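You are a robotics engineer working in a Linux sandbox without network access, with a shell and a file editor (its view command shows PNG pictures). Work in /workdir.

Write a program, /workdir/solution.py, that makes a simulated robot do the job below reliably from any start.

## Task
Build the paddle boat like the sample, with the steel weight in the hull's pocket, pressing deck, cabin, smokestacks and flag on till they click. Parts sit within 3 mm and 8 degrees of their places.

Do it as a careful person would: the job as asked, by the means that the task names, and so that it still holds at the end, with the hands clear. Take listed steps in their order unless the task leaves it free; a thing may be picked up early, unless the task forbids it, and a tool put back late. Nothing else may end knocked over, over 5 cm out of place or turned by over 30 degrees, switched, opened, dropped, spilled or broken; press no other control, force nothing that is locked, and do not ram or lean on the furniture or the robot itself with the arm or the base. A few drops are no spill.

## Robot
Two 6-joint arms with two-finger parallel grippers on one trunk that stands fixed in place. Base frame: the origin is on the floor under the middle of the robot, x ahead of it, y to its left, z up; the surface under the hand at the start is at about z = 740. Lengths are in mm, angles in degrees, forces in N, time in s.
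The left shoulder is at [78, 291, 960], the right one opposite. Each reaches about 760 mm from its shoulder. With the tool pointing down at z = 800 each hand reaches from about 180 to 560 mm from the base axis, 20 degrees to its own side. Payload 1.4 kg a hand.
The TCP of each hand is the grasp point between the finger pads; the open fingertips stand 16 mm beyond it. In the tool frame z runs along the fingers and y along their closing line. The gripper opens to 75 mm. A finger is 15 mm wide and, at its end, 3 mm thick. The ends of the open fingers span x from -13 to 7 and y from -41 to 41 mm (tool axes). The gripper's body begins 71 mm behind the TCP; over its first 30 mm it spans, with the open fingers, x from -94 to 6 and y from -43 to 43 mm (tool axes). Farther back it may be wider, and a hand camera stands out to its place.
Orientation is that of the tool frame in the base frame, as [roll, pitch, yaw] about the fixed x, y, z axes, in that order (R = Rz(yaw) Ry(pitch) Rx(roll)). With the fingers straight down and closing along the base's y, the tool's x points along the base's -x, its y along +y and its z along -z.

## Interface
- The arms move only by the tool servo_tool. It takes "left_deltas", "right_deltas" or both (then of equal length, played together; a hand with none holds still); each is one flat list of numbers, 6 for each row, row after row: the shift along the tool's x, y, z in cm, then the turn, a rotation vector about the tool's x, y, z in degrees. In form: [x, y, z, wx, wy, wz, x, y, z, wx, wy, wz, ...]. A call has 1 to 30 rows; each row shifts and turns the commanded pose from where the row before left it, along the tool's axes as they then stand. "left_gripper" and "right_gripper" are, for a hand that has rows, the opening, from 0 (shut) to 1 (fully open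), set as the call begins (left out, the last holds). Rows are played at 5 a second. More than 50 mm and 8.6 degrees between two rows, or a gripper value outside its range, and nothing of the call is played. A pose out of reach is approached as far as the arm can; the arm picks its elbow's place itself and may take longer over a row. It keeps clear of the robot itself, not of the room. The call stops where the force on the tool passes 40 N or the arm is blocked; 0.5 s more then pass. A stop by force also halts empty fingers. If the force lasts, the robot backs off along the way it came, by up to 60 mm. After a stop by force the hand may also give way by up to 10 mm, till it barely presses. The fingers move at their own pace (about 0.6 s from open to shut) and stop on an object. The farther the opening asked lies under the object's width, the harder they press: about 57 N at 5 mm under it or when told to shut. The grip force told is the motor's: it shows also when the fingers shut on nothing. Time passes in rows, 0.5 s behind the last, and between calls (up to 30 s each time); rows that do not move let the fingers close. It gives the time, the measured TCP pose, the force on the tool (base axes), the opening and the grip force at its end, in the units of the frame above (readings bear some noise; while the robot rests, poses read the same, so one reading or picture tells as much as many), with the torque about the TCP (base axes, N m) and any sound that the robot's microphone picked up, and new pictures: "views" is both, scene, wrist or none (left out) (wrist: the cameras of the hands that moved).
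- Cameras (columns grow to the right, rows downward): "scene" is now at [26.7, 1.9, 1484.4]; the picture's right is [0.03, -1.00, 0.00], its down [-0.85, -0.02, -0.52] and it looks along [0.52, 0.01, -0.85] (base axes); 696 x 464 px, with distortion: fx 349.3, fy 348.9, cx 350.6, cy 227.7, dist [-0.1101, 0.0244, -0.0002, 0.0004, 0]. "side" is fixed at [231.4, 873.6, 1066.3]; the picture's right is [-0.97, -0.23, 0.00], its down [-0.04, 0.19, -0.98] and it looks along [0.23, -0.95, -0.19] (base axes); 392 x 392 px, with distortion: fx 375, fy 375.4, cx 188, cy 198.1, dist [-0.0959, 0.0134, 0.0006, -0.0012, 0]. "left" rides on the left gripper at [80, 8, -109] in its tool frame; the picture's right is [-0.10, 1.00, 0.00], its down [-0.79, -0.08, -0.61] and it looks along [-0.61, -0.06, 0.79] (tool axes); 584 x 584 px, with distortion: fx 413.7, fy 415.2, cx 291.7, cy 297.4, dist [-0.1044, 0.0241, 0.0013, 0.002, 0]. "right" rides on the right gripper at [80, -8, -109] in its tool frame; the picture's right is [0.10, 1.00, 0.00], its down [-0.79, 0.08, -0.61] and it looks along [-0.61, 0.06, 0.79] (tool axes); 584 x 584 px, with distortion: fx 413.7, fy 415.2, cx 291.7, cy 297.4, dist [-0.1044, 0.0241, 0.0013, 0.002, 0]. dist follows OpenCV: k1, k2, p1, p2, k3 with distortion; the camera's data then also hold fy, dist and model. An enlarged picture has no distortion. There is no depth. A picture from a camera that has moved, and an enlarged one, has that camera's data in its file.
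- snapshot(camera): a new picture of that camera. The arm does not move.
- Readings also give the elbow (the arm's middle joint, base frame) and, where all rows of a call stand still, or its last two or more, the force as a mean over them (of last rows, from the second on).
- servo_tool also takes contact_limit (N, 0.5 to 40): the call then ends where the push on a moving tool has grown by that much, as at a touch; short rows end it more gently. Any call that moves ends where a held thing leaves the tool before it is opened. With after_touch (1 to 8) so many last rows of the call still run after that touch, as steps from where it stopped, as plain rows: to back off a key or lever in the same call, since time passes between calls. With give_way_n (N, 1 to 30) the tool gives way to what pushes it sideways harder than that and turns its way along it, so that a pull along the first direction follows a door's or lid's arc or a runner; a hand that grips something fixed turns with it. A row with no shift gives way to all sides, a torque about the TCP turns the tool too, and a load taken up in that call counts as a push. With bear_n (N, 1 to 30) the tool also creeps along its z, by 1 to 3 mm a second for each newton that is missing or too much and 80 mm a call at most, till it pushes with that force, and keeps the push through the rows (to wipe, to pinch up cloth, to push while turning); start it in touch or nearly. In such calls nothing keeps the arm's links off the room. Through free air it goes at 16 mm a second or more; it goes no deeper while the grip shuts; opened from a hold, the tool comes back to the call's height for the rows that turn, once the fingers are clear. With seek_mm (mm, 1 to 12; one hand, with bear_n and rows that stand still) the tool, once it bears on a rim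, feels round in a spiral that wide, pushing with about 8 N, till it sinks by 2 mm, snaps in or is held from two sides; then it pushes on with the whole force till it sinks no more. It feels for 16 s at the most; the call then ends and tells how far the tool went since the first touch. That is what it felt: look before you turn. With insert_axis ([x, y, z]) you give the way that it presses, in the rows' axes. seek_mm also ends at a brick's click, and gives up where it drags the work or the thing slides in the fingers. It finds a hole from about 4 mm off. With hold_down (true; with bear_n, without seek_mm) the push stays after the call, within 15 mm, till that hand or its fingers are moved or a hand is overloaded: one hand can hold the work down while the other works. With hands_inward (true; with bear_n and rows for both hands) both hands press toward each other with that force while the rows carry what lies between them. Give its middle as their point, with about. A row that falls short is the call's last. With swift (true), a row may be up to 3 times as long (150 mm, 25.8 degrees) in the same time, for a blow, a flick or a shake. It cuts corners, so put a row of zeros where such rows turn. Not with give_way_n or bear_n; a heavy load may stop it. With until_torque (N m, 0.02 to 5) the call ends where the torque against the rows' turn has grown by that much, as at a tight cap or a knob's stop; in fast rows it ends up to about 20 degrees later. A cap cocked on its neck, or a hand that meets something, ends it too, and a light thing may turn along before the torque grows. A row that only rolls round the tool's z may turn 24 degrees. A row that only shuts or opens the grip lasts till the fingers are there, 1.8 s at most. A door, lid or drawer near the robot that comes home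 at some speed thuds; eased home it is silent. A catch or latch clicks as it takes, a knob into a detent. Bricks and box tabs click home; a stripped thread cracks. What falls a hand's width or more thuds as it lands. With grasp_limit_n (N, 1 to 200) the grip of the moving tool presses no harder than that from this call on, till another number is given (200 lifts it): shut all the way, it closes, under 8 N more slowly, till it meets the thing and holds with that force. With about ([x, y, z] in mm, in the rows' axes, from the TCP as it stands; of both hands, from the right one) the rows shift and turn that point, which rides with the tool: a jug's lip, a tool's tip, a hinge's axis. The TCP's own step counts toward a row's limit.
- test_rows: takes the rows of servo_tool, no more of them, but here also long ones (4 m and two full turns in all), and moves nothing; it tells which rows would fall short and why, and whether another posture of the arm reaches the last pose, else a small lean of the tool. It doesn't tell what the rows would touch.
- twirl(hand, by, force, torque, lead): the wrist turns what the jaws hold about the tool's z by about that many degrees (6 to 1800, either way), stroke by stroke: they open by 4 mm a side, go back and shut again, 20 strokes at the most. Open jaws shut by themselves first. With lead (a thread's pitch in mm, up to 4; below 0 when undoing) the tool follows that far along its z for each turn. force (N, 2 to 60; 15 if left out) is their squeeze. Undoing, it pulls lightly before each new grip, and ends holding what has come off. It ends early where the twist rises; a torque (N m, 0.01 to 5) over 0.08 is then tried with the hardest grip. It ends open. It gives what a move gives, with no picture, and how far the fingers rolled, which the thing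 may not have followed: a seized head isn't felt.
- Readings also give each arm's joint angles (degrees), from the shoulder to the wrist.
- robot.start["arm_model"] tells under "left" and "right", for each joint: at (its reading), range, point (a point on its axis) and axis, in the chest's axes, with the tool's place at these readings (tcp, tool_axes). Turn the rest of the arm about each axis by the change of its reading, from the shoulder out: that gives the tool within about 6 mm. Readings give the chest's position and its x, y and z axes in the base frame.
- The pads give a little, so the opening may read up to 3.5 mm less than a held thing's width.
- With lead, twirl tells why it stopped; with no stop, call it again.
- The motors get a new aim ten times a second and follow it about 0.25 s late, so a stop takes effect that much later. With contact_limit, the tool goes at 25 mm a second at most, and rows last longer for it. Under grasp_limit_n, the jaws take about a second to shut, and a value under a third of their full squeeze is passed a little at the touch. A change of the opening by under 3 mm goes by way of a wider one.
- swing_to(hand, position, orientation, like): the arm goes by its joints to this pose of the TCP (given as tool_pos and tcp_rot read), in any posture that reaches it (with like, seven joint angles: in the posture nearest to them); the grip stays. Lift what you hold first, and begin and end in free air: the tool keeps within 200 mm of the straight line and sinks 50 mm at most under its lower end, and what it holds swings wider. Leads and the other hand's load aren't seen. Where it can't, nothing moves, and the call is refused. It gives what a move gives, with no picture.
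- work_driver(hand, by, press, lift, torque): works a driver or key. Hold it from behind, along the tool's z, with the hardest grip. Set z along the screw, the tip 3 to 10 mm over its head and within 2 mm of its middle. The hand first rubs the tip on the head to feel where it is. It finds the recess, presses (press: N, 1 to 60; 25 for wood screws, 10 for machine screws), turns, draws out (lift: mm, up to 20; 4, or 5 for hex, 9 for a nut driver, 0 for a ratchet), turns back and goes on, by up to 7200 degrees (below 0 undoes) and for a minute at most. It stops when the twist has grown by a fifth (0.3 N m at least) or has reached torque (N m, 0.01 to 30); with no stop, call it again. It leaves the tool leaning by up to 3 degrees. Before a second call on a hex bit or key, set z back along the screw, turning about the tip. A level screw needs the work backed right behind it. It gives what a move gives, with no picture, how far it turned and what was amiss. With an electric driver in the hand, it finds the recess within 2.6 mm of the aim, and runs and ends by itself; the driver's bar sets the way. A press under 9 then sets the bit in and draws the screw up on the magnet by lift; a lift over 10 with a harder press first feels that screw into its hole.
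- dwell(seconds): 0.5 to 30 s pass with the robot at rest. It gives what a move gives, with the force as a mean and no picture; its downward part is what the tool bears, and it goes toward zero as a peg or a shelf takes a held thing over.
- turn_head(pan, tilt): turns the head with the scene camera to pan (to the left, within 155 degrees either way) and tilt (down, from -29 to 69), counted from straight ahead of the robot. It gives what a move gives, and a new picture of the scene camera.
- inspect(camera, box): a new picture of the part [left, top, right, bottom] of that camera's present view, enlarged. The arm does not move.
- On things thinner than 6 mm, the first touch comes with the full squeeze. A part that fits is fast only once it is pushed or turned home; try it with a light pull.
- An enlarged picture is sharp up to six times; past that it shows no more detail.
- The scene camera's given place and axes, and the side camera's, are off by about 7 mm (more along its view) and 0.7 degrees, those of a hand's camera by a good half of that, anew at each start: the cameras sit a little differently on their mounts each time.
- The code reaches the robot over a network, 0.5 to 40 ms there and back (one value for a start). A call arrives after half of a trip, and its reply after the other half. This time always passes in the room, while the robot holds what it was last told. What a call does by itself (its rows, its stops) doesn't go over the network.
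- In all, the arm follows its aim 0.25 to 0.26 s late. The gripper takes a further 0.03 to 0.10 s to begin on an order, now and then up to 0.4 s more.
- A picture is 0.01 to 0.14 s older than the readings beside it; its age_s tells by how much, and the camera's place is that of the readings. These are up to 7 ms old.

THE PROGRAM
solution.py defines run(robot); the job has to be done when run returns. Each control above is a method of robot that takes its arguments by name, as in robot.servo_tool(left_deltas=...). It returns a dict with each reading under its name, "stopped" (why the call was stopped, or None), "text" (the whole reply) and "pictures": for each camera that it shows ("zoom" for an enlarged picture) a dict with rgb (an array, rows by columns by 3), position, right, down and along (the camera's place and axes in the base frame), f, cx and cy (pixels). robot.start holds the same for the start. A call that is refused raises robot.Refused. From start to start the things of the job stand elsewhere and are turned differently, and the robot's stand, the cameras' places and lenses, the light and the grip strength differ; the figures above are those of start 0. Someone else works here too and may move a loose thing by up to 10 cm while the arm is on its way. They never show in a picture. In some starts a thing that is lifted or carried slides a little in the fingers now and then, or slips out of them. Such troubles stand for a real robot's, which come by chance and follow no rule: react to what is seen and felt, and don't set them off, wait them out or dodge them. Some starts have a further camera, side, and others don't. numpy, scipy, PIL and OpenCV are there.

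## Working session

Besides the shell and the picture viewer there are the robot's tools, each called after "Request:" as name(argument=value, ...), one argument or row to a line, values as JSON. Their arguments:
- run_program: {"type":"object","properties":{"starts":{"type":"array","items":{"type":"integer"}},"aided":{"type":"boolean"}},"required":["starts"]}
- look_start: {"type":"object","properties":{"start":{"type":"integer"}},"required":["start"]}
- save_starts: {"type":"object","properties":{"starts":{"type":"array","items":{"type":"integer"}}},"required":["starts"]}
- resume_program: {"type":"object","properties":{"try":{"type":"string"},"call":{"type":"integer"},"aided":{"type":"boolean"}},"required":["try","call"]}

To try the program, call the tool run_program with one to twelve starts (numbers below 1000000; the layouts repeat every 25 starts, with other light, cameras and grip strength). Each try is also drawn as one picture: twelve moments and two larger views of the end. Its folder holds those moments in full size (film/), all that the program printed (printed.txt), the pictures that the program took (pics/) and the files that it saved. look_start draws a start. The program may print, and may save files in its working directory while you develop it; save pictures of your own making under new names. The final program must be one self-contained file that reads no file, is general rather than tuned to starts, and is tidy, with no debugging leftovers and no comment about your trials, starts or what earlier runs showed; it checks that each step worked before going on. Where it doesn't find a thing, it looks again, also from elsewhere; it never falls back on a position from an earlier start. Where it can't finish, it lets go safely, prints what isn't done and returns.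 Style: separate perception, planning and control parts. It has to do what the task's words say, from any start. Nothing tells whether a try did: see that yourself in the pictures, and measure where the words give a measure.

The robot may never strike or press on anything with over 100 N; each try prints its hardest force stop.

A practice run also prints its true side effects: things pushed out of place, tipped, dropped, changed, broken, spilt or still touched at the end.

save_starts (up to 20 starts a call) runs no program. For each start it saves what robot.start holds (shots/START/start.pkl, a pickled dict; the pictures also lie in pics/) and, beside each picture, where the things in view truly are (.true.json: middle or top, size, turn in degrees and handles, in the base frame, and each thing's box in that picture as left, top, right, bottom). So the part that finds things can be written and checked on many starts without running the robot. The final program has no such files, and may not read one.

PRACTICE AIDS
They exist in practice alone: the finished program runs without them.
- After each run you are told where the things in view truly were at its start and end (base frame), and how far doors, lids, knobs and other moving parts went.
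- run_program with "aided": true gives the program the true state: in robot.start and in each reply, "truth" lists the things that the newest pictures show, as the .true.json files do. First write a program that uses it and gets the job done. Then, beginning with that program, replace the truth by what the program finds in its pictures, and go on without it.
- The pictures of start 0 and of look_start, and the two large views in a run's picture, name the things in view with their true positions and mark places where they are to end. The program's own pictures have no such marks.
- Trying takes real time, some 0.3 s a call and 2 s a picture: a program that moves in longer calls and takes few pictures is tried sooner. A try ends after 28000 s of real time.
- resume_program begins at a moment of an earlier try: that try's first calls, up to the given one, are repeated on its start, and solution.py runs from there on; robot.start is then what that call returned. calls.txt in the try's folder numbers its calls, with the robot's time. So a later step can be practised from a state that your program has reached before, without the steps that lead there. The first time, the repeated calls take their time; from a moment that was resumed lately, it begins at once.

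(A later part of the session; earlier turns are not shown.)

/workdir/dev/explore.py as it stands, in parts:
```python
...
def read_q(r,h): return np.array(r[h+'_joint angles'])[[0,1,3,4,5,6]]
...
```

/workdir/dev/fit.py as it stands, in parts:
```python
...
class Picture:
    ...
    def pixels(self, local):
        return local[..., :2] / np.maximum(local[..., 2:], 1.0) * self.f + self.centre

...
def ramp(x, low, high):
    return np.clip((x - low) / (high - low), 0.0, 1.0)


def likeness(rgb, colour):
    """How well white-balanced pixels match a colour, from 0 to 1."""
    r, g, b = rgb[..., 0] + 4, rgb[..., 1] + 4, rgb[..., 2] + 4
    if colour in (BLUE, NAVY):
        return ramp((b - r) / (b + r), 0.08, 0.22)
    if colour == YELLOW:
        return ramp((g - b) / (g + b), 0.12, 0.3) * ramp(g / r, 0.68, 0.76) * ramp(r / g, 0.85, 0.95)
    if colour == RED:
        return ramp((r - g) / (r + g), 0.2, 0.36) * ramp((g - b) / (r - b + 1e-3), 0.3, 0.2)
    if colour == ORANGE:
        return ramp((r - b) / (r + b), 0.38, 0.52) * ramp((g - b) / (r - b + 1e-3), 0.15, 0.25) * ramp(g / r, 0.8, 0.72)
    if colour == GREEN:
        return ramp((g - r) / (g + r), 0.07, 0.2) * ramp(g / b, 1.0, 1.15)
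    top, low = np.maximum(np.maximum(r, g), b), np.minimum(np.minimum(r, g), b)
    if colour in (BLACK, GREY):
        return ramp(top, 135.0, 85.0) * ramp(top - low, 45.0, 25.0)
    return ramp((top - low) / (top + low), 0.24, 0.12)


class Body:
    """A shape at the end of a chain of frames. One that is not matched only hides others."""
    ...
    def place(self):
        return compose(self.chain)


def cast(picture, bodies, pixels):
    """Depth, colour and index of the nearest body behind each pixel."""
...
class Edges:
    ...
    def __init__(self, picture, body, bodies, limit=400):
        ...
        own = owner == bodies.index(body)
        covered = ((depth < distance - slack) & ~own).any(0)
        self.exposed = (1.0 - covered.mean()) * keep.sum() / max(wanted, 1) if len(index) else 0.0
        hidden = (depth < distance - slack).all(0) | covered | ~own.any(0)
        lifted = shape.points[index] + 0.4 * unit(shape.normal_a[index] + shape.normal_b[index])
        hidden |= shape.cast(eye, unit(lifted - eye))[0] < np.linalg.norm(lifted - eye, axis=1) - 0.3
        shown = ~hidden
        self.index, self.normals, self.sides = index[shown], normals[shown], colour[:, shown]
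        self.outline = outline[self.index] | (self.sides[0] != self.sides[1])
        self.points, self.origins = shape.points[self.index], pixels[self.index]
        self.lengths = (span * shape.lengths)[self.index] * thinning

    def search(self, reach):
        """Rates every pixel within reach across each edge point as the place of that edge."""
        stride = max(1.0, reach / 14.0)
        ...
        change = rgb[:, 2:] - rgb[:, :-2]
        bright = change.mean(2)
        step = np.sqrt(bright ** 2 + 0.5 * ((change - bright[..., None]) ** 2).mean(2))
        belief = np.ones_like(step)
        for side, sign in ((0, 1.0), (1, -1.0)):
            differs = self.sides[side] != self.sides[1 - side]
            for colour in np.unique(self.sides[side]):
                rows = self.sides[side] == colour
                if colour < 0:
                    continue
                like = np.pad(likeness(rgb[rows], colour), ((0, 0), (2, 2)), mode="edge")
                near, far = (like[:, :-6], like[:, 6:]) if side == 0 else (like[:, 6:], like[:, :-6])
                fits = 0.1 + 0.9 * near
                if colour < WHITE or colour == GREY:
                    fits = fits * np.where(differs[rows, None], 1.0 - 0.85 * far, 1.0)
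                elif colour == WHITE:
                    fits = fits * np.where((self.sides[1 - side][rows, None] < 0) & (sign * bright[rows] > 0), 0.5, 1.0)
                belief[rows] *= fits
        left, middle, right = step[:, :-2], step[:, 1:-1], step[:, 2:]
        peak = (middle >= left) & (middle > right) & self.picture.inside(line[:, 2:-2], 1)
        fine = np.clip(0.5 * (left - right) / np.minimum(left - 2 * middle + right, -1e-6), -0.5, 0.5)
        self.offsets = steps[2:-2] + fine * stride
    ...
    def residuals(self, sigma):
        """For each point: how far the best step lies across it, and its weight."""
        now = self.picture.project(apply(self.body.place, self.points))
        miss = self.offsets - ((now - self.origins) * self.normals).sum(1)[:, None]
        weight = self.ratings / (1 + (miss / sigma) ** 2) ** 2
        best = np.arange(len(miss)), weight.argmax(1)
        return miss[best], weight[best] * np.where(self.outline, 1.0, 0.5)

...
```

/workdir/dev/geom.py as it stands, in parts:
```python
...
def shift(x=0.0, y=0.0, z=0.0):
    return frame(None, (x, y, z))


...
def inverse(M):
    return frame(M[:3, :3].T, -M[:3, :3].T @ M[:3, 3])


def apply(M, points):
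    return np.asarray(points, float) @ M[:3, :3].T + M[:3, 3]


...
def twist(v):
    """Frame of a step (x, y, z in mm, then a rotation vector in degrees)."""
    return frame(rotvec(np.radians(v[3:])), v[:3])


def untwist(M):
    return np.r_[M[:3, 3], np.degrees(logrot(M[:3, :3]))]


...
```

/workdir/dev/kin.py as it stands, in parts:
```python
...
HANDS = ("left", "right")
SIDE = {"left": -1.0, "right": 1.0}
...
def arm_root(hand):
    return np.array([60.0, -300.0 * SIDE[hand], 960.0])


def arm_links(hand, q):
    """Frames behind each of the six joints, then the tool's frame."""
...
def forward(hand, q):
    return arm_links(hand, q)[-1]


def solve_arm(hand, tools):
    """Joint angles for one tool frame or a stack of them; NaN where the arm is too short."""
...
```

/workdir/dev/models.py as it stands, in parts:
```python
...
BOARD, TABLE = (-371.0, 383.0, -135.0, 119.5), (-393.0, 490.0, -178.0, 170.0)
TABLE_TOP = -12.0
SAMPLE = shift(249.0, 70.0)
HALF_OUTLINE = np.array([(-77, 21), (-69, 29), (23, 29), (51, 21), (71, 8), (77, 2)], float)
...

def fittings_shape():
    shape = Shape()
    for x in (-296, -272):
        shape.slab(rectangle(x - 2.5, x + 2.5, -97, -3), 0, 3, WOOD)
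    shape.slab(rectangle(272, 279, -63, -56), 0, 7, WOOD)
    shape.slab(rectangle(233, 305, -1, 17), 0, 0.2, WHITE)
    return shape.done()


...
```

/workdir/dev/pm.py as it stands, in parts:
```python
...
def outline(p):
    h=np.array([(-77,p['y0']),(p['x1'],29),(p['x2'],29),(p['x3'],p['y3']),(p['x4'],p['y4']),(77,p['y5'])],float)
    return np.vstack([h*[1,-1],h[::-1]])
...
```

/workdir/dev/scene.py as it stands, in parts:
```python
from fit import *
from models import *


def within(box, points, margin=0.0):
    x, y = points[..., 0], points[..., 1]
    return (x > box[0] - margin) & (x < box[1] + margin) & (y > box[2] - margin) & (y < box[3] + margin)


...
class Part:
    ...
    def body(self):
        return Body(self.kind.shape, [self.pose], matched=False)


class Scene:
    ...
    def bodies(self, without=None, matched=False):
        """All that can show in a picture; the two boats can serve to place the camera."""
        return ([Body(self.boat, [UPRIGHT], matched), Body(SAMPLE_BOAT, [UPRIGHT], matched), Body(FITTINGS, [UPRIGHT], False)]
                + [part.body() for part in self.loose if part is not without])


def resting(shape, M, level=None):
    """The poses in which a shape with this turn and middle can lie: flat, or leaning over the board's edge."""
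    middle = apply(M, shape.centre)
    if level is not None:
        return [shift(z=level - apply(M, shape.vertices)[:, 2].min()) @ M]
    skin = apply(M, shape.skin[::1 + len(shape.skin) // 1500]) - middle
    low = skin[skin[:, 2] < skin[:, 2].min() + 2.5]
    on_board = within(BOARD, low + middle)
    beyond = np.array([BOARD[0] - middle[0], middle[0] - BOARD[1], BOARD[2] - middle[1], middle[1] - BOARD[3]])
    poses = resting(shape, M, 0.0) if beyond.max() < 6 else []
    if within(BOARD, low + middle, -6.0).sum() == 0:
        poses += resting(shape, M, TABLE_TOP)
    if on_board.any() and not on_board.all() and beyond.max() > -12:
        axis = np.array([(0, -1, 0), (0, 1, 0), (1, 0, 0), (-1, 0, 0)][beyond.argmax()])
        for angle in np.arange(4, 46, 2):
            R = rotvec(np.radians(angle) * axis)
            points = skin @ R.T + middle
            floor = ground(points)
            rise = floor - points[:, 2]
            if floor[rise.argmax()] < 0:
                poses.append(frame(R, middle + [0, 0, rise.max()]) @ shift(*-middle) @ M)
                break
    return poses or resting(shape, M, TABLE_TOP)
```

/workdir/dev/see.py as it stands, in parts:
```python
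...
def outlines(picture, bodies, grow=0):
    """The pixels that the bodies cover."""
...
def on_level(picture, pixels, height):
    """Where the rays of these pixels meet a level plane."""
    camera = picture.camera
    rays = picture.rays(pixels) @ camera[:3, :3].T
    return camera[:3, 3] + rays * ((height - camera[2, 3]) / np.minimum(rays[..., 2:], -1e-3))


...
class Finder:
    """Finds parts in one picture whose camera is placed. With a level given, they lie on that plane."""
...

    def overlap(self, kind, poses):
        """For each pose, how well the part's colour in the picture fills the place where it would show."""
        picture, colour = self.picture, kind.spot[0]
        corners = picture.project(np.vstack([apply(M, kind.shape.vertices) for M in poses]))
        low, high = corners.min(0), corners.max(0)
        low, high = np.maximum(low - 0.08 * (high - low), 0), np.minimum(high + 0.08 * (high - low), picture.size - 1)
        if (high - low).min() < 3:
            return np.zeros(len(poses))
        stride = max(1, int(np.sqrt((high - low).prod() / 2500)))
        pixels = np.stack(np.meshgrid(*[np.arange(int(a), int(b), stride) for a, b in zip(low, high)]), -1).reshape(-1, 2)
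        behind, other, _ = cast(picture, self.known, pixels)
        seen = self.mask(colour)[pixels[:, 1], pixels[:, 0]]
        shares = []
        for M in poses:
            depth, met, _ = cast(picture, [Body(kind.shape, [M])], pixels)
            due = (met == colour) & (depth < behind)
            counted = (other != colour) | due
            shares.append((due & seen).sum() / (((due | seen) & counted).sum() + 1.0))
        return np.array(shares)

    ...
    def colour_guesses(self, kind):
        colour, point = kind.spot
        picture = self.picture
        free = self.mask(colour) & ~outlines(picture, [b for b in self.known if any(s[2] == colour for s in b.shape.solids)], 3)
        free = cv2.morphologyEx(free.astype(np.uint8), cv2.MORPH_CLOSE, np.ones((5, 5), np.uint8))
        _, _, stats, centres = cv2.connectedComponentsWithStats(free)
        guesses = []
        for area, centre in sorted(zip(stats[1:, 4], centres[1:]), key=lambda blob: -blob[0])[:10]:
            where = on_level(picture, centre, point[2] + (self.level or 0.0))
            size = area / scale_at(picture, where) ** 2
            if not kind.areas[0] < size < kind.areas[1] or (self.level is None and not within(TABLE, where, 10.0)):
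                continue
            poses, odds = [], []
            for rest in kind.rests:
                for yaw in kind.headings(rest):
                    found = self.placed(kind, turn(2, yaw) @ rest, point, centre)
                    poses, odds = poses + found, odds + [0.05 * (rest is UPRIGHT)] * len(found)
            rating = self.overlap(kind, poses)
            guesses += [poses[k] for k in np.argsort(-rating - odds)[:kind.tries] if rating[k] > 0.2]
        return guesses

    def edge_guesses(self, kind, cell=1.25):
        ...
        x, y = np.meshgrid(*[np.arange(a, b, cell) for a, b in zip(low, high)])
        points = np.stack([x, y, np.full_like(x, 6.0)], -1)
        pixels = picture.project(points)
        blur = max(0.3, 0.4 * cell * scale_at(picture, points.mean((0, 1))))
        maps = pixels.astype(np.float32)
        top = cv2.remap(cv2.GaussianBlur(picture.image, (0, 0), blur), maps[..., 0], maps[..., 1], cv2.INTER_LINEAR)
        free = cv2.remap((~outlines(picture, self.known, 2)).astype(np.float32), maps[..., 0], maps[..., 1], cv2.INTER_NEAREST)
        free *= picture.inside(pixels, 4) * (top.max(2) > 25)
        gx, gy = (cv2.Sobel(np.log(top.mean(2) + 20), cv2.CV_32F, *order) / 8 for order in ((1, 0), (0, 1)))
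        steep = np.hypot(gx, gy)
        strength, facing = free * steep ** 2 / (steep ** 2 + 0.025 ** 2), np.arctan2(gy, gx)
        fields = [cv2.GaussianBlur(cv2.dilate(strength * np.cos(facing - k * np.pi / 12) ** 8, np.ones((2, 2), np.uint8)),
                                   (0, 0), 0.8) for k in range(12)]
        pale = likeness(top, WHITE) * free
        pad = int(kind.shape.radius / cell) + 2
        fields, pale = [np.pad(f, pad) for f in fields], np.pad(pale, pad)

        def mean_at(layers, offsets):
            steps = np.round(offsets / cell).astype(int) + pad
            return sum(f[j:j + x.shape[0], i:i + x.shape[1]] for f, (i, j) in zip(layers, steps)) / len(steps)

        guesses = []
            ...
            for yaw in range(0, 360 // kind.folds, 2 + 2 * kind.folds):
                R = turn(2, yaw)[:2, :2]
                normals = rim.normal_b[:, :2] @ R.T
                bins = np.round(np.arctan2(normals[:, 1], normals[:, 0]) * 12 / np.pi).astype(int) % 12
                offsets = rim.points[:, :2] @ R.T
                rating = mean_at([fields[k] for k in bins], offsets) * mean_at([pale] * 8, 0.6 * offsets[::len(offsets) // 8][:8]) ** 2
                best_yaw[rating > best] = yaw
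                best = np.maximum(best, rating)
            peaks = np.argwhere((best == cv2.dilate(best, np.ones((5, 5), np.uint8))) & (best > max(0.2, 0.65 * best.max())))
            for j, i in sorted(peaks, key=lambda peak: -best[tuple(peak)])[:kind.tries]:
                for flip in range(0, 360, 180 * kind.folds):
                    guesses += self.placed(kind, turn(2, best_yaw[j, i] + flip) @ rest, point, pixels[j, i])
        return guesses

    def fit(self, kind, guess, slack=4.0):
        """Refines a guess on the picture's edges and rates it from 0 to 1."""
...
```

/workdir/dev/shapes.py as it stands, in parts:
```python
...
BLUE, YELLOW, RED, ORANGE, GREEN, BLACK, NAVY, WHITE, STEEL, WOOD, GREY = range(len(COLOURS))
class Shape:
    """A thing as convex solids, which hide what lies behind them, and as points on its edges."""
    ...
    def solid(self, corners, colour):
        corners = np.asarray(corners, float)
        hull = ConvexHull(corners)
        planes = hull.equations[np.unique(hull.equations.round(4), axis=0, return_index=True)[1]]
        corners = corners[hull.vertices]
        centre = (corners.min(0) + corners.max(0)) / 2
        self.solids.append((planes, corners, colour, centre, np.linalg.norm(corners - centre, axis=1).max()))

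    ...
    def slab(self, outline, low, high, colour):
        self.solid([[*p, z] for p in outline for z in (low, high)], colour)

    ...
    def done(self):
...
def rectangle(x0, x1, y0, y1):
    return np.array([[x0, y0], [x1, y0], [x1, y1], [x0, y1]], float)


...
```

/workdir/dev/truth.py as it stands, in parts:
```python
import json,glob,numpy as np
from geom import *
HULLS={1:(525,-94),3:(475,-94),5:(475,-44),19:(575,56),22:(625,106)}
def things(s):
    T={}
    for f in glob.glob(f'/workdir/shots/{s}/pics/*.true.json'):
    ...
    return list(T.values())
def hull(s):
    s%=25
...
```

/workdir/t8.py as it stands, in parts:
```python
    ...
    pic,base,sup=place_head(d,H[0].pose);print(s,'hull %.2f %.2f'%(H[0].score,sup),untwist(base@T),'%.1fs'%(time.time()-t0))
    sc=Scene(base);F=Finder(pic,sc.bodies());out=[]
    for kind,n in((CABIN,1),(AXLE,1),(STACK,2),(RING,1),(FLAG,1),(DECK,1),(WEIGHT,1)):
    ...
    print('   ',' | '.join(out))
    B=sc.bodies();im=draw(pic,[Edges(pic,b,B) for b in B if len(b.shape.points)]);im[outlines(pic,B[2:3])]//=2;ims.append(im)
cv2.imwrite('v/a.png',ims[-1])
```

View /workdir/v/a.png

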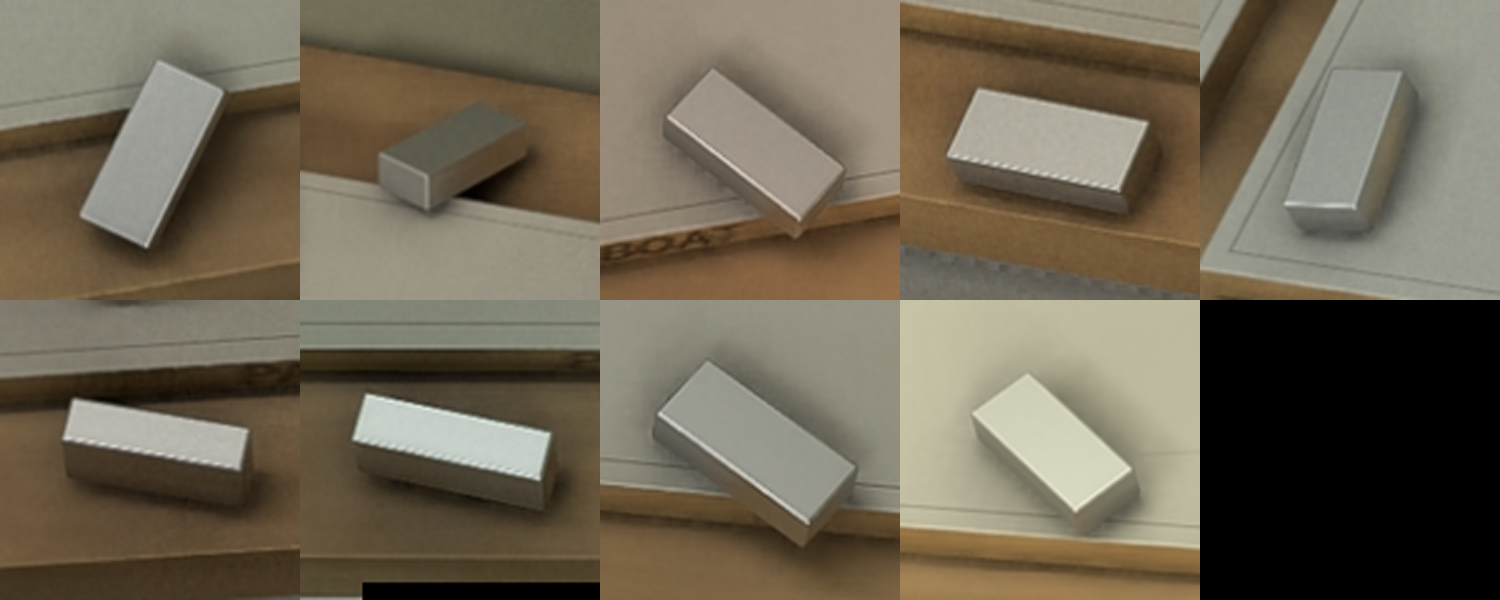

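```bash
cd /workdir && python - <<'E'
s=open('dev/fit.py').read()
s=s.replace('''        self.outline = outline[self.index] | (self.sides[0] != self.sides[1])
''','''        self.outline = outline[self.index] | (self.sides[0] != self.sides[1])
        up = np.maximum(shape.normal_a[self.index] @ body.place[2, :3], shape.normal_b[self.index] @ body.place[2, :3])
        mirror = shape.colours[self.index] == STEEL
        self.outline[mirror] = up[mirror] > 0.7
        self.trust = np.where(self.outline, 1.0, np.where(mirror, 0.25, 0.5))
''')
s=s.replace("weight[best] * np.where(self.outline, 1.0, 0.5)","weight[best] * self.trust")
s=s.replace('''    return ramp((top - low) / (top + low), 0.24, 0.12)
''','''    return ramp((top - low) / (top + low), 0.3 if colour == STEEL else 0.24, 0.14)
''')
s=s.replace('''                fits = 0.1 + 0.9 * near
''','''                fits = 0.5 + 0.5 * near if colour == STEEL else 0.1 + 0.9 * near
''')
s=s.replace("                if colour < 0:\n","                if colour in (-1, WOOD):\n")
open('dev/fit.py','w').write(s)
s=open('dev/see.py').read()
s=s.replace('''    def overlap(self, kind, poses):
        """For each pose, how well the part's colour in the picture fills the place where it would show."""
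''','''    def overlap(self, kind, poses, centre=None):
        """For each pose, how well the part's colour in the picture fills the place where it would show.

        With a blob's centre given, each pose in the list is first slid onto it."""
''')
s=s.replace('''        for M in poses:
            depth, met, _ = cast(picture, [Body(kind.shape, [M])], pixels)
            due = (met == colour) & (depth < behind)
''','''
        def shown(M):
            depth, met, _ = cast(picture, [Body(kind.shape, [M])], pixels)
            return (met == colour) & (depth < behind)

        for k, M in enumerate(poses):
            due = shown(M)
            if centre is not None and kind.shape.radius < 40 and due.any():
                height = apply(M, kind.spot[1])[2]
                poses[k] = shift(*(on_level(picture, centre, height) - on_level(picture, pixels[due].mean(0), height))) @ M
                due = shown(poses[k])
''').replace("rating = self.overlap(kind, poses)","rating = self.overlap(kind, poses, centre)").replace("low - 0.08 * (high - low), 0), np.minimum(high + 0.08","low - 0.12 * (high - low), 0), np.minimum(high + 0.12")
s=s.replace('''        gx, gy = (cv2.Sobel(np.log(top.mean(2) + 20), cv2.CV_32F, *order) / 8 for order in ((1, 0), (0, 1)))
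''','''        shades = np.log(top + 20)
        shades = np.dstack([shades.mean(2), shades[..., 0] - shades[..., 2]])
        gx, gy = (cv2.Sobel(shades, cv2.CV_32F, *order) / 8 for order in ((1, 0), (0, 1)))
        gx, gy = (np.take_along_axis(g, np.hypot(gx, gy).argmax(2)[..., None], 2)[..., 0] for g in (gx, gy))
''').replace("pale = likeness(top, WHITE) * free","pale = likeness(top, kind.shape.solids[0][2]) * free").replace("0.65 * best.max()","0.5 * best.max()")
open('dev/see.py','w').write(s)
s=open('dev/kin.py').read()
s+='''

def joint_axes(hand, links):
    s = SIDE[hand]
    axes = [s * links[0][:3, 2], links[1][:3, 1], links[2][:3, 1], links[3][:3, 1], -s * links[4][:3, 0], -s * links[5][:3, 2]]
    return np.array(axes), np.array([link[:3, 3] for link in links[:6]])


def jacobian(hand, q, point):
    """Shift (mm) of a point in the tool's frame, and turn (degrees), for a degree at each joint; in the base's axes."""
    links = arm_links(hand, q)
    axes, origins = joint_axes(hand, links)
    return np.vstack([np.radians(np.cross(axes, apply(links[-1], point) - origins)).T, axes.T])


STIFFNESS = np.radians([80.0, 80.0, 80.0, 10.0, 10.0, 10.0])    # N m for each degree between command and joint
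DEAD_BAND = np.array([0.25, 0.8, 0.65, 0.48, 0.42, 0.43])       # degrees of command that friction swallows
BACKLASH = np.array([0.155, 0.04, 0.015, 0.03, 0.07, 0.07])
FLEX = np.array([0.0, 0.045, 0.03, 0.25, 0.7, 0.0])             # degrees of unread sag for each N m
MASSES = ((1, 1.3, (0, 0, 132)), (2, 1.0, (125, 0, 45)), (3, 0.45, (30, 0, -55)), (4, 0.4, (0, 0, 0)), (5, 0.7, (0, 0, -70)))
# Balls that cover the arm down to the gripper's body: link, middle, radius.
ARM_BALLS = ([(1, (0, 0, z), 55) for z in (0, 70, 140, 200, 264)]
             + [(2, (x, 0, 60 * x / 245), 48) for x in (60, 120, 185, 245)]
             + [(3, (20, 0, -74), 42), (3, (95, 0, -74), 38), (5, (0, 0, -45), 42)])


def sag(hand, q):
    links = arm_links(hand, q)
    axes, origins = joint_axes(hand, links)
    load = np.zeros(6)
    for link, mass, middle in MASSES:
        lever = apply(links[link], middle) - origins[:link + 1]
        load[:link + 1] += 9.81e-3 * mass * (lever[:, 0] * axes[:link + 1, 1] - lever[:, 1] * axes[:link + 1, 0])
    return FLEX * load


def push_offset(hand, q, point, force):
    """How far the joints' commands must lie beyond the joints for a point of the tool to push with a force."""
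    return np.degrees(jacobian(hand, q, point)[:3].T @ force) / 1000.0 / STIFFNESS


def arm_balls(hand, q):
    links = arm_links(hand, q)
    return np.array([apply(links[link], middle) for link, middle, _ in ARM_BALLS]), np.array([b[2] for b in ARM_BALLS], float)


class ArmModel:
    """Where the hand and its camera truly are for given readings, learnt from the camera's sightings of the boats.

    The unknowns are the joints' offsets, the error in the shoulder's place and that in the camera's mount."""

    def __init__(self, hand, base, mount):
        self.hand, self.base, self.rated_mount = hand, base, mount
        self.errors = np.r_[np.zeros(10), -1.0, np.zeros(7)]
        self.covariance = np.diag(np.r_[0.4, 0.4, 0.4, 3, 3, 3, 12, 12, 10, 0.5, 0.5, 0.8, 0.6, 0.6, 0.8, 0.15, 0.15, 0.15] ** 2)

    def footing(self, errors=None):
        errors = self.errors if errors is None else errors
        root = shift(*arm_root(self.hand))
        return self.base @ root @ twist(errors[6:12]) @ inverse(root)

    @property
    def mount(self):
        return self.rated_mount @ twist(self.errors[12:])

    def tool(self, q):
        return self.footing() @ forward(self.hand, q + self.errors[:6] + sag(self.hand, q))

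    def rough_joints(self, tools):
        return solve_arm(self.hand, inverse(self.footing()) @ tools) - self.errors[:6]

    def joints(self, tool):
        q = self.rough_joints(tool)
        return q - sag(self.hand, q)

    def expect(self, q):
        """The camera's pose, its covariance, and how it changes with each unknown."""
        bent = q + sag(self.hand, q)

        def camera(errors):
            return self.footing(errors) @ forward(self.hand, bent + errors[:6]) @ self.rated_mount @ twist(errors[12:])

        M = camera(self.errors)
        J = np.array([untwist(inverse(M) @ camera(self.errors + step)) for step in 0.01 * np.eye(18)]).T / 0.01
        return M, J @ self.covariance @ J.T + np.diag([0.6, 0.6, 0.6, 0.15, 0.15, 0.15]) ** 2, J

    def learn(self, q, seen, covariance):
        """Takes in a camera pose that was fitted with the expected one as its prior."""
        M, expected, J = self.expect(q)
        gain = self.covariance @ J.T @ np.linalg.inv(expected)
        self.errors = self.errors + gain @ untwist(inverse(M) @ seen)
        self.covariance = self.covariance - gain @ (expected - covariance) @ gain.T
        self.covariance += np.diag(np.r_[[0.02] * 6, [0.15] * 3, [0.02] * 3, [0.0] * 6] ** 2)
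'''
open('dev/kin.py','w').write(s)
s=open('dev/scene.py').read()
s=s.replace("from models import *","from models import *\nfrom kin import *")
s=s.replace('''

def resting(''','''
    def robot_body(self, joints):
        """The robot's stand and arms, as far as they hide the bench from the head."""
        shape = Shape()
        shape.slab(rectangle(*STAND[:4]), *STAND[4:], GREY)
        cube = np.array([(x, y, z) for x in (-1, 1) for y in (-1, 1) for z in (-1, 1)])
        for hand, q in joints.items():
            balls = [middle + 0.9 * radius * cube for middle, radius in zip(*arm_balls(hand, q))]
            for a, b in zip(balls, balls[1:]):
                shape.solid(np.vstack([a, b]), GREY)
        return Body(shape.done(), [self.base], matched=False)


def resting(''')
open('dev/scene.py','w').write(s)
s=open('dev/models.py').read()
s=s.replace("SAMPLE = shift","STAND = (-400.0, 152.0, -385.0, 385.0, 865.0, 915.0)    # the robot's own plate, in the base frame\nSAMPLE = shift")
open('dev/models.py','w').write(s)
s=open('t8.py').read().replace("F=Finder(pic,sc.bodies())","F=Finder(pic,sc.bodies()+[sc.robot_body({h:read_q(Z[0]['r'],h) for h in HANDS})])").replace("im[outlines(pic,B[2:3])]//=2","im[outlines(pic,F.known[2:4])]//=2;im[outlines(pic,F.known[2:4]),2]+=60")
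open('t8.py','w').write(s)
E
python t8.py runs/008_start{26,28,40,41,43,44,47,38,27}
```

```text
26 hull 0.91 0.95 [ 5.22 -0.34  0.02  0.15 -0.04 -0.05] 1.3s
    cabin 0.82 e[1 1 0] y0 t0/0 0.5s |  axle 0.84 e[-1  0  0] y0 t0/170 0.2s | stack 0.88 e[0 0 0] y0 t0/0 0.5s | stack 0.87 e[ 0 -1  0] y0 t0/0 0.5s |  ring 0.87 e[0 1 0] y0 t0/0 0.1s | flag 0.80 e[0 0 0] y-1 t0/0 0.7s | deck 0.94 e[0 0 0] y0 t0/0 0.9s | eight 0.97 e[ 0 -1 -1] y0 t25/21 0.7s
28 hull 0.92 0.95 [-4.64  1.6  -0.11  0.13  0.06  0.78] 1.6s
    cabin 0.76 e[0 0 0] y0 t0/0 0.5s |  axle 0.97 e[0 0 0] y0 t0/0 0.3s | stack 0.88 e[0 0 0] y0 t0/0 0.6s | stack 0.84 e[0 1 0] y-0 t0/0 0.6s |  ring 0.85 e[0 0 0] y0 t0/0 0.1s | flag 0.85 e[-1  0  0] y0 t0/0 0.6s | deck 0.90 e[-3  0  3] y-1 t20/22 0.9s | eight 0.89 e[-1 -1  0] y0 t0/0 0.9s
40 hull 0.92 0.91 [ 5.95  5.43 -0.25  0.16  0.09 -0.17] 1.6s
    cabin 0.91 e[0 0 0] y0 t1/0 0.5s |  axle 0.86 e[-1  0  0] y0 t0/0 0.2s | stack 0.86 e[0 0 0] y0 t0/0 0.5s | stack 0.84 e[1 1 0] y0 t0/0 0.5s |  ring 0.85 e[0 2 0] y-0 t0/0 0.1s | flag 0.88 e[-1  0  0] y1 t0/0 0.5s | deck 0.94 e[1 0 0] y-1 t0/0 0.8s | eight 0.78 e[0 0 0] y1 t0/0 0.6s
41 hull 0.89 0.92 [-1.09  0.98 -0.18  0.06  0.05  0.75] 1.2s
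    cabin 0.78 e[0 0 0] y-0 t0/0 0.7s |  axle 0.77 e[ 0 -1  0] y0 t0/0 0.3s | stack 0.89 e[0 1 0] y0 t0/0 0.7s | stack 0.88 e[0 0 0] y-0 t0/0 0.7s |  ring 0.86 e[ 0 -1  0] y0 t0/0 0.1s | flag 0.85 e[0 0 0] y-0 t0/0 0.4s | deck 0.88 e[0 0 0] y-0 t0/0 0.8s | eight 0.92 e[-1 -1  0] y-0 t90/90 0.7s
43 hull 0.93 0.95 [ 3.47  9.92 -0.19  0.19  0.11 -0.15] 1.3s
    cabin 0.88 e[ 0 -1  0] y-0 t0/0 0.8s |  axle 0.91 e[ 0 -1 -1] y180 t9/9 0.3s | stack 0.89 e[0 1 0] y0 t0/0 1.2s | stack 0.82 e[0 0 0] y0 t0/0 1.2s |  ring 0.77 e[0 0 0] y-0 t0/0 0.1s | flag 0.96 e[-1  1  0] y1 t0/0 0.5s | deck 0.89 e[-1  0  0] y-1 t18/19 0.8s | eight 0.90 e[ 0 -1  0] y-0 t90/90 0.6s
44 hull 0.92 0.96 [-10.03  18.44  -0.54   0.29   0.09   0.71] 1.2s
    cabin 0.86 e[ 0 -1  0] y1 t0/0 0.4s |  axle 0.95 e[ 0 -1  0] y-0 t0/0 0.3s | stack 0.91 e[0 0 0] y-0 t0/0 0.8s | stack 0.89 e[0 0 0] y0 t88/87 0.8s |  ring 0.88 e[0 1 0] y0 t0/0 0.1s | flag 0.87 e[-1  0  0] y-0 t0/0 0.4s | deck 0.95 e[1 0 0] y-0 t0/0 0.8s | eight 0.87 e[-1 -1  0] y0 t0/0 0.6s
47 hull 0.93 0.98 [ 0.37 -6.2   0.25  0.26  0.02 -0.31] 1.6s
    cabin 0.85 e[0 0 0] y0 t0/0 0.8s |  axle 0.95 e[ 0 -1  0] y-180 t0/0 0.3s | stack 0.92 e[-1  1  0] y0 t0/0 0.6s | stack 0.87 e[0 0 0] y-0 t0/0 0.6s |  ring 0.89 e[-1  0  0] y0 t0/0 0.1s | flag 0.85 e[0 0 0] y1 t0/0 0.5s | deck 0.87 e[2 1 0] y0 t0/0 0.8s | eight 0.97 e[-1 -1  0] y-1 t0/0 0.6s
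38 hull 0.92 0.91 [-8.98 -1.74 -0.54  0.22 -0.    0.65] 1.9s
    cabin 0.86 e[0 0 0] y-0 t0/0 0.9s |  axle 0.93 e[0 0 0] y-0 t0/0 0.2s | stack 0.85 e[0 0 0] y-0 t0/0 0.9s | MISS smokestack | MISS life ring | flag 0.84 e[0 1 0] y2 t0/0 0.7s | deck 0.89 e[1 0 0] y0 t0/0 1.3s | eight 0.89 e[-1 -1  0] y0 t0/0 1.0s
27 hull 0.91 0.87 [-1.95 -9.83  0.07 -0.05  0.06  0.17] 1.4s
    cabin 0.81 e[0 1 0] y-0 t0/0 0.5s |  axle 0.64 e[-7  0  5] y-175 t0/13 0.3s | stack 0.74 e[0 0 0] y-0 t0/0 0.3s | MISS smokestack |  ring 0.83 e[0 1 0] y-0 t0/0 0.2s | flag 0.82 e[0 0 0] y-1 t0/0 0.4s | deck 0.95 e[ 1 -1  0] y0 t1/0 0.8s | eight 0.76 e[156 211  -4] y27 t90/21 0.6s
```

View /workdir/v/a.png

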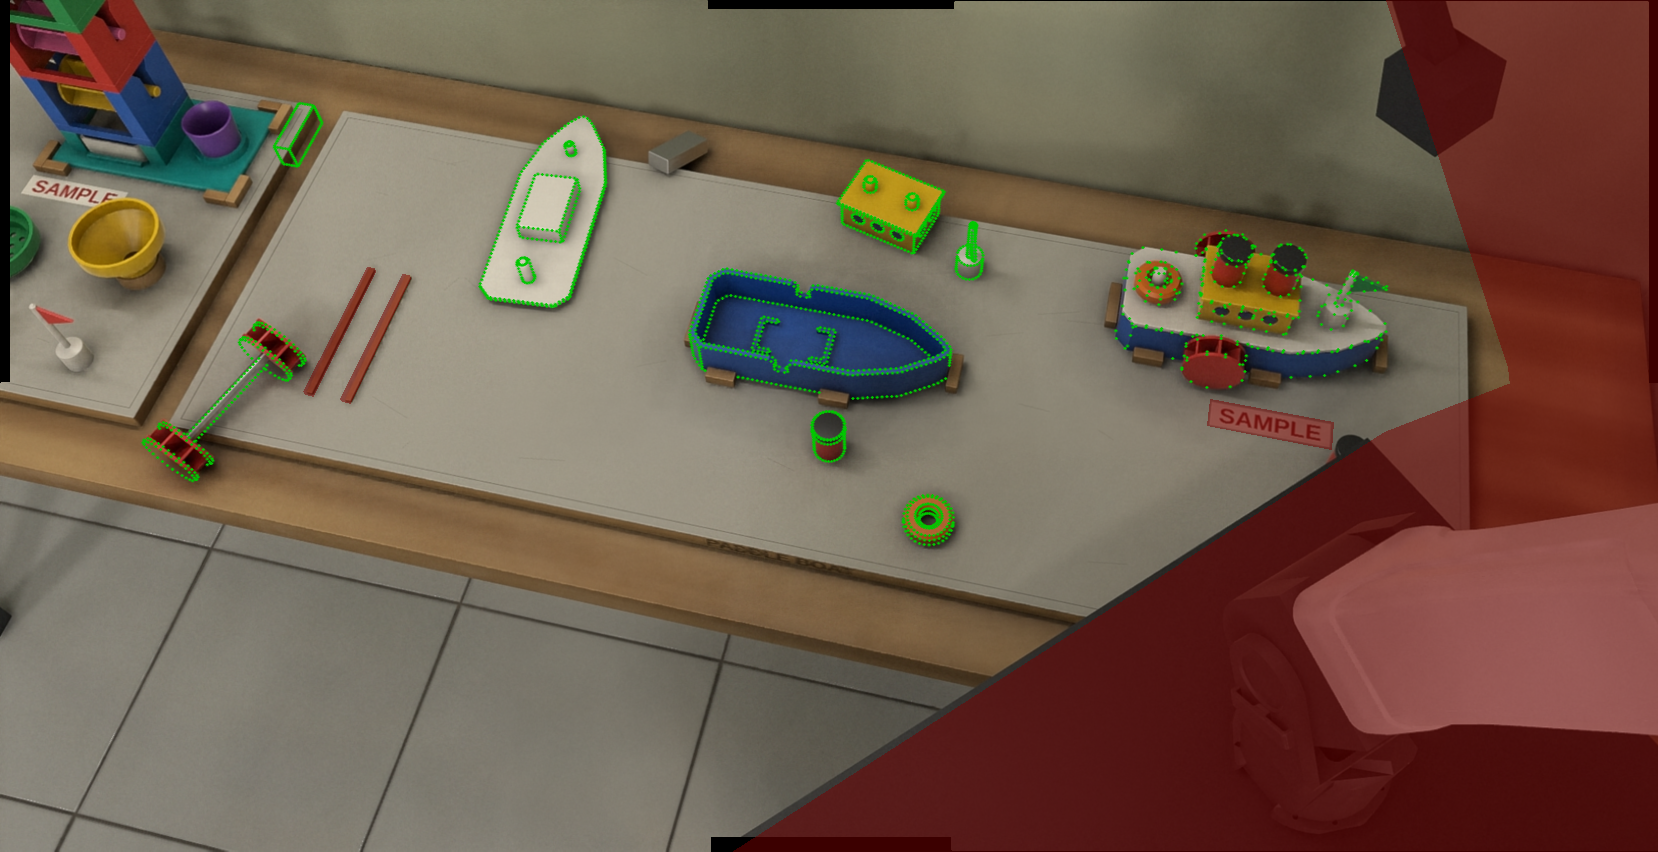

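```bash
cd /workdir && python - <<'E'
s=open('dev/scene.py').read()
a=s.index("    beyond = np.array");b=s.index("        for angle in np.arange(4")
s=s[:a]+'''    poses = []
    if on_board.any() and within(BOARD, middle, 6.0):
        poses += resting(shape, M, 0.0)
    if not within(BOARD, low + middle, -6.0).any():
        poses += resting(shape, M, TABLE_TOP)
    if on_board.all() or not on_board.any():
        return poses or resting(shape, M, TABLE_TOP)
    x, y, _ = middle + low[~on_board].mean(0)
    outward = np.array([(-1, 0, 0), (1, 0, 0), (0, -1, 0), (0, 1, 0)])[
        np.argmax([BOARD[0] - x, x - BOARD[1], BOARD[2] - y, y - BOARD[3]])]
    if (low[on_board] @ outward).max() < 12:
        axis = np.cross([0, 0, 1], outward)
'''+s[b:]
s=s.replace("0.9 * radius * cube","0.65 * radius * cube")
open('dev/scene.py','w').write(s)
s=open('dev/models.py').read()
s=s.replace("152.0, -385.0, 385.0, 865.0","157.0, -385.0, 385.0, 865.0")
s=s.replace('''def fittings_shape():
    shape = Shape()
''','''def fittings_shape():
    """The low things that are fixed to the board, and the next kit's board."""
    shape = Shape()
    shape.slab(rectangle(TABLE[0] - 60, TABLE[0], *BOARD[2:]), TABLE_TOP, 0, WOOD)
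''')
open('dev/models.py','w').write(s)
E
DBG="steel weight" python t8.py runs/008_start27;  python t8.py runs/008_start{26,28,40,41,43,44,47,38} | grep -v hull | sed 's/ [0-9.]*s\( \|$\)//g' | cut -c1-330
```

```text
27 hull 0.91 0.87 [-1.95 -9.83  0.07 -0.05  0.06  0.17] 1.3s
       [ 595.66 -259.04  756.35] 64 23  0.82 
       [ 526.14 -394.01  745.53] 174 0  0.37 
       [ 228.77 -585.54  757.48] 0 0  0.50 
       [ 213.21 -585.54  757.48] 90 0  0.50 
       [ 679.88 -221.41  748.97] 0 90  0.46 
       [ 625.78 -275.28  749.03] 0 90  0.43 
       [ 686.88 -214.36  749.01] 0 90  0.47 
       [ 434.59 -361.66  761.  ] 72 90  0.42 
    cabin 0.81 e[0 1 0] y-0 t0/0 0.5s |  axle 0.86 e[-2 -1  0] y179 t10/13 0.3s | stack 0.74 e[0 0 0] y-0 t0/0 0.2s | MISS smokestack |  ring 0.83 e[0 1 0] y-0 t0/0 0.1s | flag 0.82 e[0 0 0] y-1 t0/0 0.4s | deck 0.95 e[ 1 -1  0] y0 t1/0 0.9s | eight 0.82 e[-4  1  3] y2 t23/21 1.3s
    cabin 0.82 e[1 1 0] y0 t0/0|  axle 0.84 e[-1  0  0] y0 t0/170| stack 0.88 e[0 0 0] y0 t0/0| stack 0.87 e[ 0 -1  0] y0 t0/0|  ring 0.87 e[0 1 0] y0 t0/0| flag 0.80 e[0 0 0] y-1 t0/0| deck 0.94 e[0 0 0] y0 t0/0| eight 0.97 e[ 0 -1 -1] y0 t25/21
    cabin 0.76 e[0 0 0] y0 t0/0|  axle 0.97 e[0 0 0] y0 t0/0| stack 0.88 e[0 0 0] y0 t0/0| stack 0.84 e[0 1 0] y-0 t0/0|  ring 0.85 e[0 0 0] y0 t0/0| flag 0.85 e[-1  0  0] y0 t0/0| deck 0.90 e[-3  0  3] y-1 t20/22| eight 0.89 e[-1 -1  0] y0 t0/0
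    cabin 0.91 e[0 0 0] y0 t1/0|  axle 0.86 e[-1  0  0] y0 t0/0| stack 0.86 e[0 0 0] y0 t0/0| stack 0.84 e[1 1 0] y0 t0/0|  ring 0.85 e[0 2 0] y-0 t0/0| flag 0.88 e[-1  0  0] y1 t0/0| deck 0.94 e[1 0 0] y-1 t0/0| eight 0.78 e[0 0 0] y1 t0/0
    cabin 0.78 e[0 0 0] y-0 t0/0|  axle 0.77 e[ 0 -1  0] y0 t0/0| stack 0.89 e[0 1 0] y0 t0/0| stack 0.88 e[0 0 0] y-0 t0/0|  ring 0.86 e[ 0 -1  0] y0 t0/0| flag 0.85 e[0 0 0] y-0 t0/0| deck 0.88 e[0 0 0] y-0 t0/0| eight 0.92 e[-1 -1  0] y-0 t90/90
    cabin 0.88 e[ 0 -1  0] y-0 t0/0|  axle 0.91 e[ 0 -1 -1] y180 t9/9| stack 0.89 e[0 1 0] y0 t0/0| stack 0.82 e[0 0 0] y0 t0/0|  ring 0.77 e[0 0 0] y-0 t0/0| flag 0.96 e[-1  1  0] y1 t0/0| deck 0.89 e[-1  0  0] y-1 t18/19| eight 0.90 e[ 0 -1  0] y-0 t90/90
    cabin 0.86 e[ 0 -1  0] y1 t0/0|  axle 0.95 e[ 0 -1  0] y-0 t0/0| stack 0.91 e[0 0 0] y-0 t0/0| stack 0.89 e[0 0 0] y0 t88/87|  ring 0.88 e[0 1 0] y0 t0/0| flag 0.87 e[-1  0  0] y-0 t0/0| deck 0.95 e[1 0 0] y-0 t0/0| eight 0.87 e[-1 -1  0] y0 t0/0
    cabin 0.85 e[0 0 0] y0 t0/0|  axle 0.95 e[ 0 -1  0] y-180 t0/0| stack 0.92 e[-1  1  0] y0 t0/0| stack 0.87 e[0 0 0] y-0 t0/0|  ring 0.89 e[-1  0  0] y0 t0/0| flag 0.85 e[0 0 0] y1 t0/0| deck 0.87 e[2 1 0] y0 t0/0| eight 0.97 e[-1 -1  0] y-1 t0/0
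    cabin 0.86 e[0 0 0] y-0 t0/0|  axle 0.93 e[0 0 0] y-0 t0/0| stack 0.85 e[0 0 0] y-0 t0/0| MISS smokestack |  ring 0.87 e[0 1 0] y0 t0/0| flag 0.84 e[0 1 0] y2 t0/0| deck 0.89 e[1 0 0] y0 t0/0| eight 0.89 e[-1 -1  0] y0 t0/0
```

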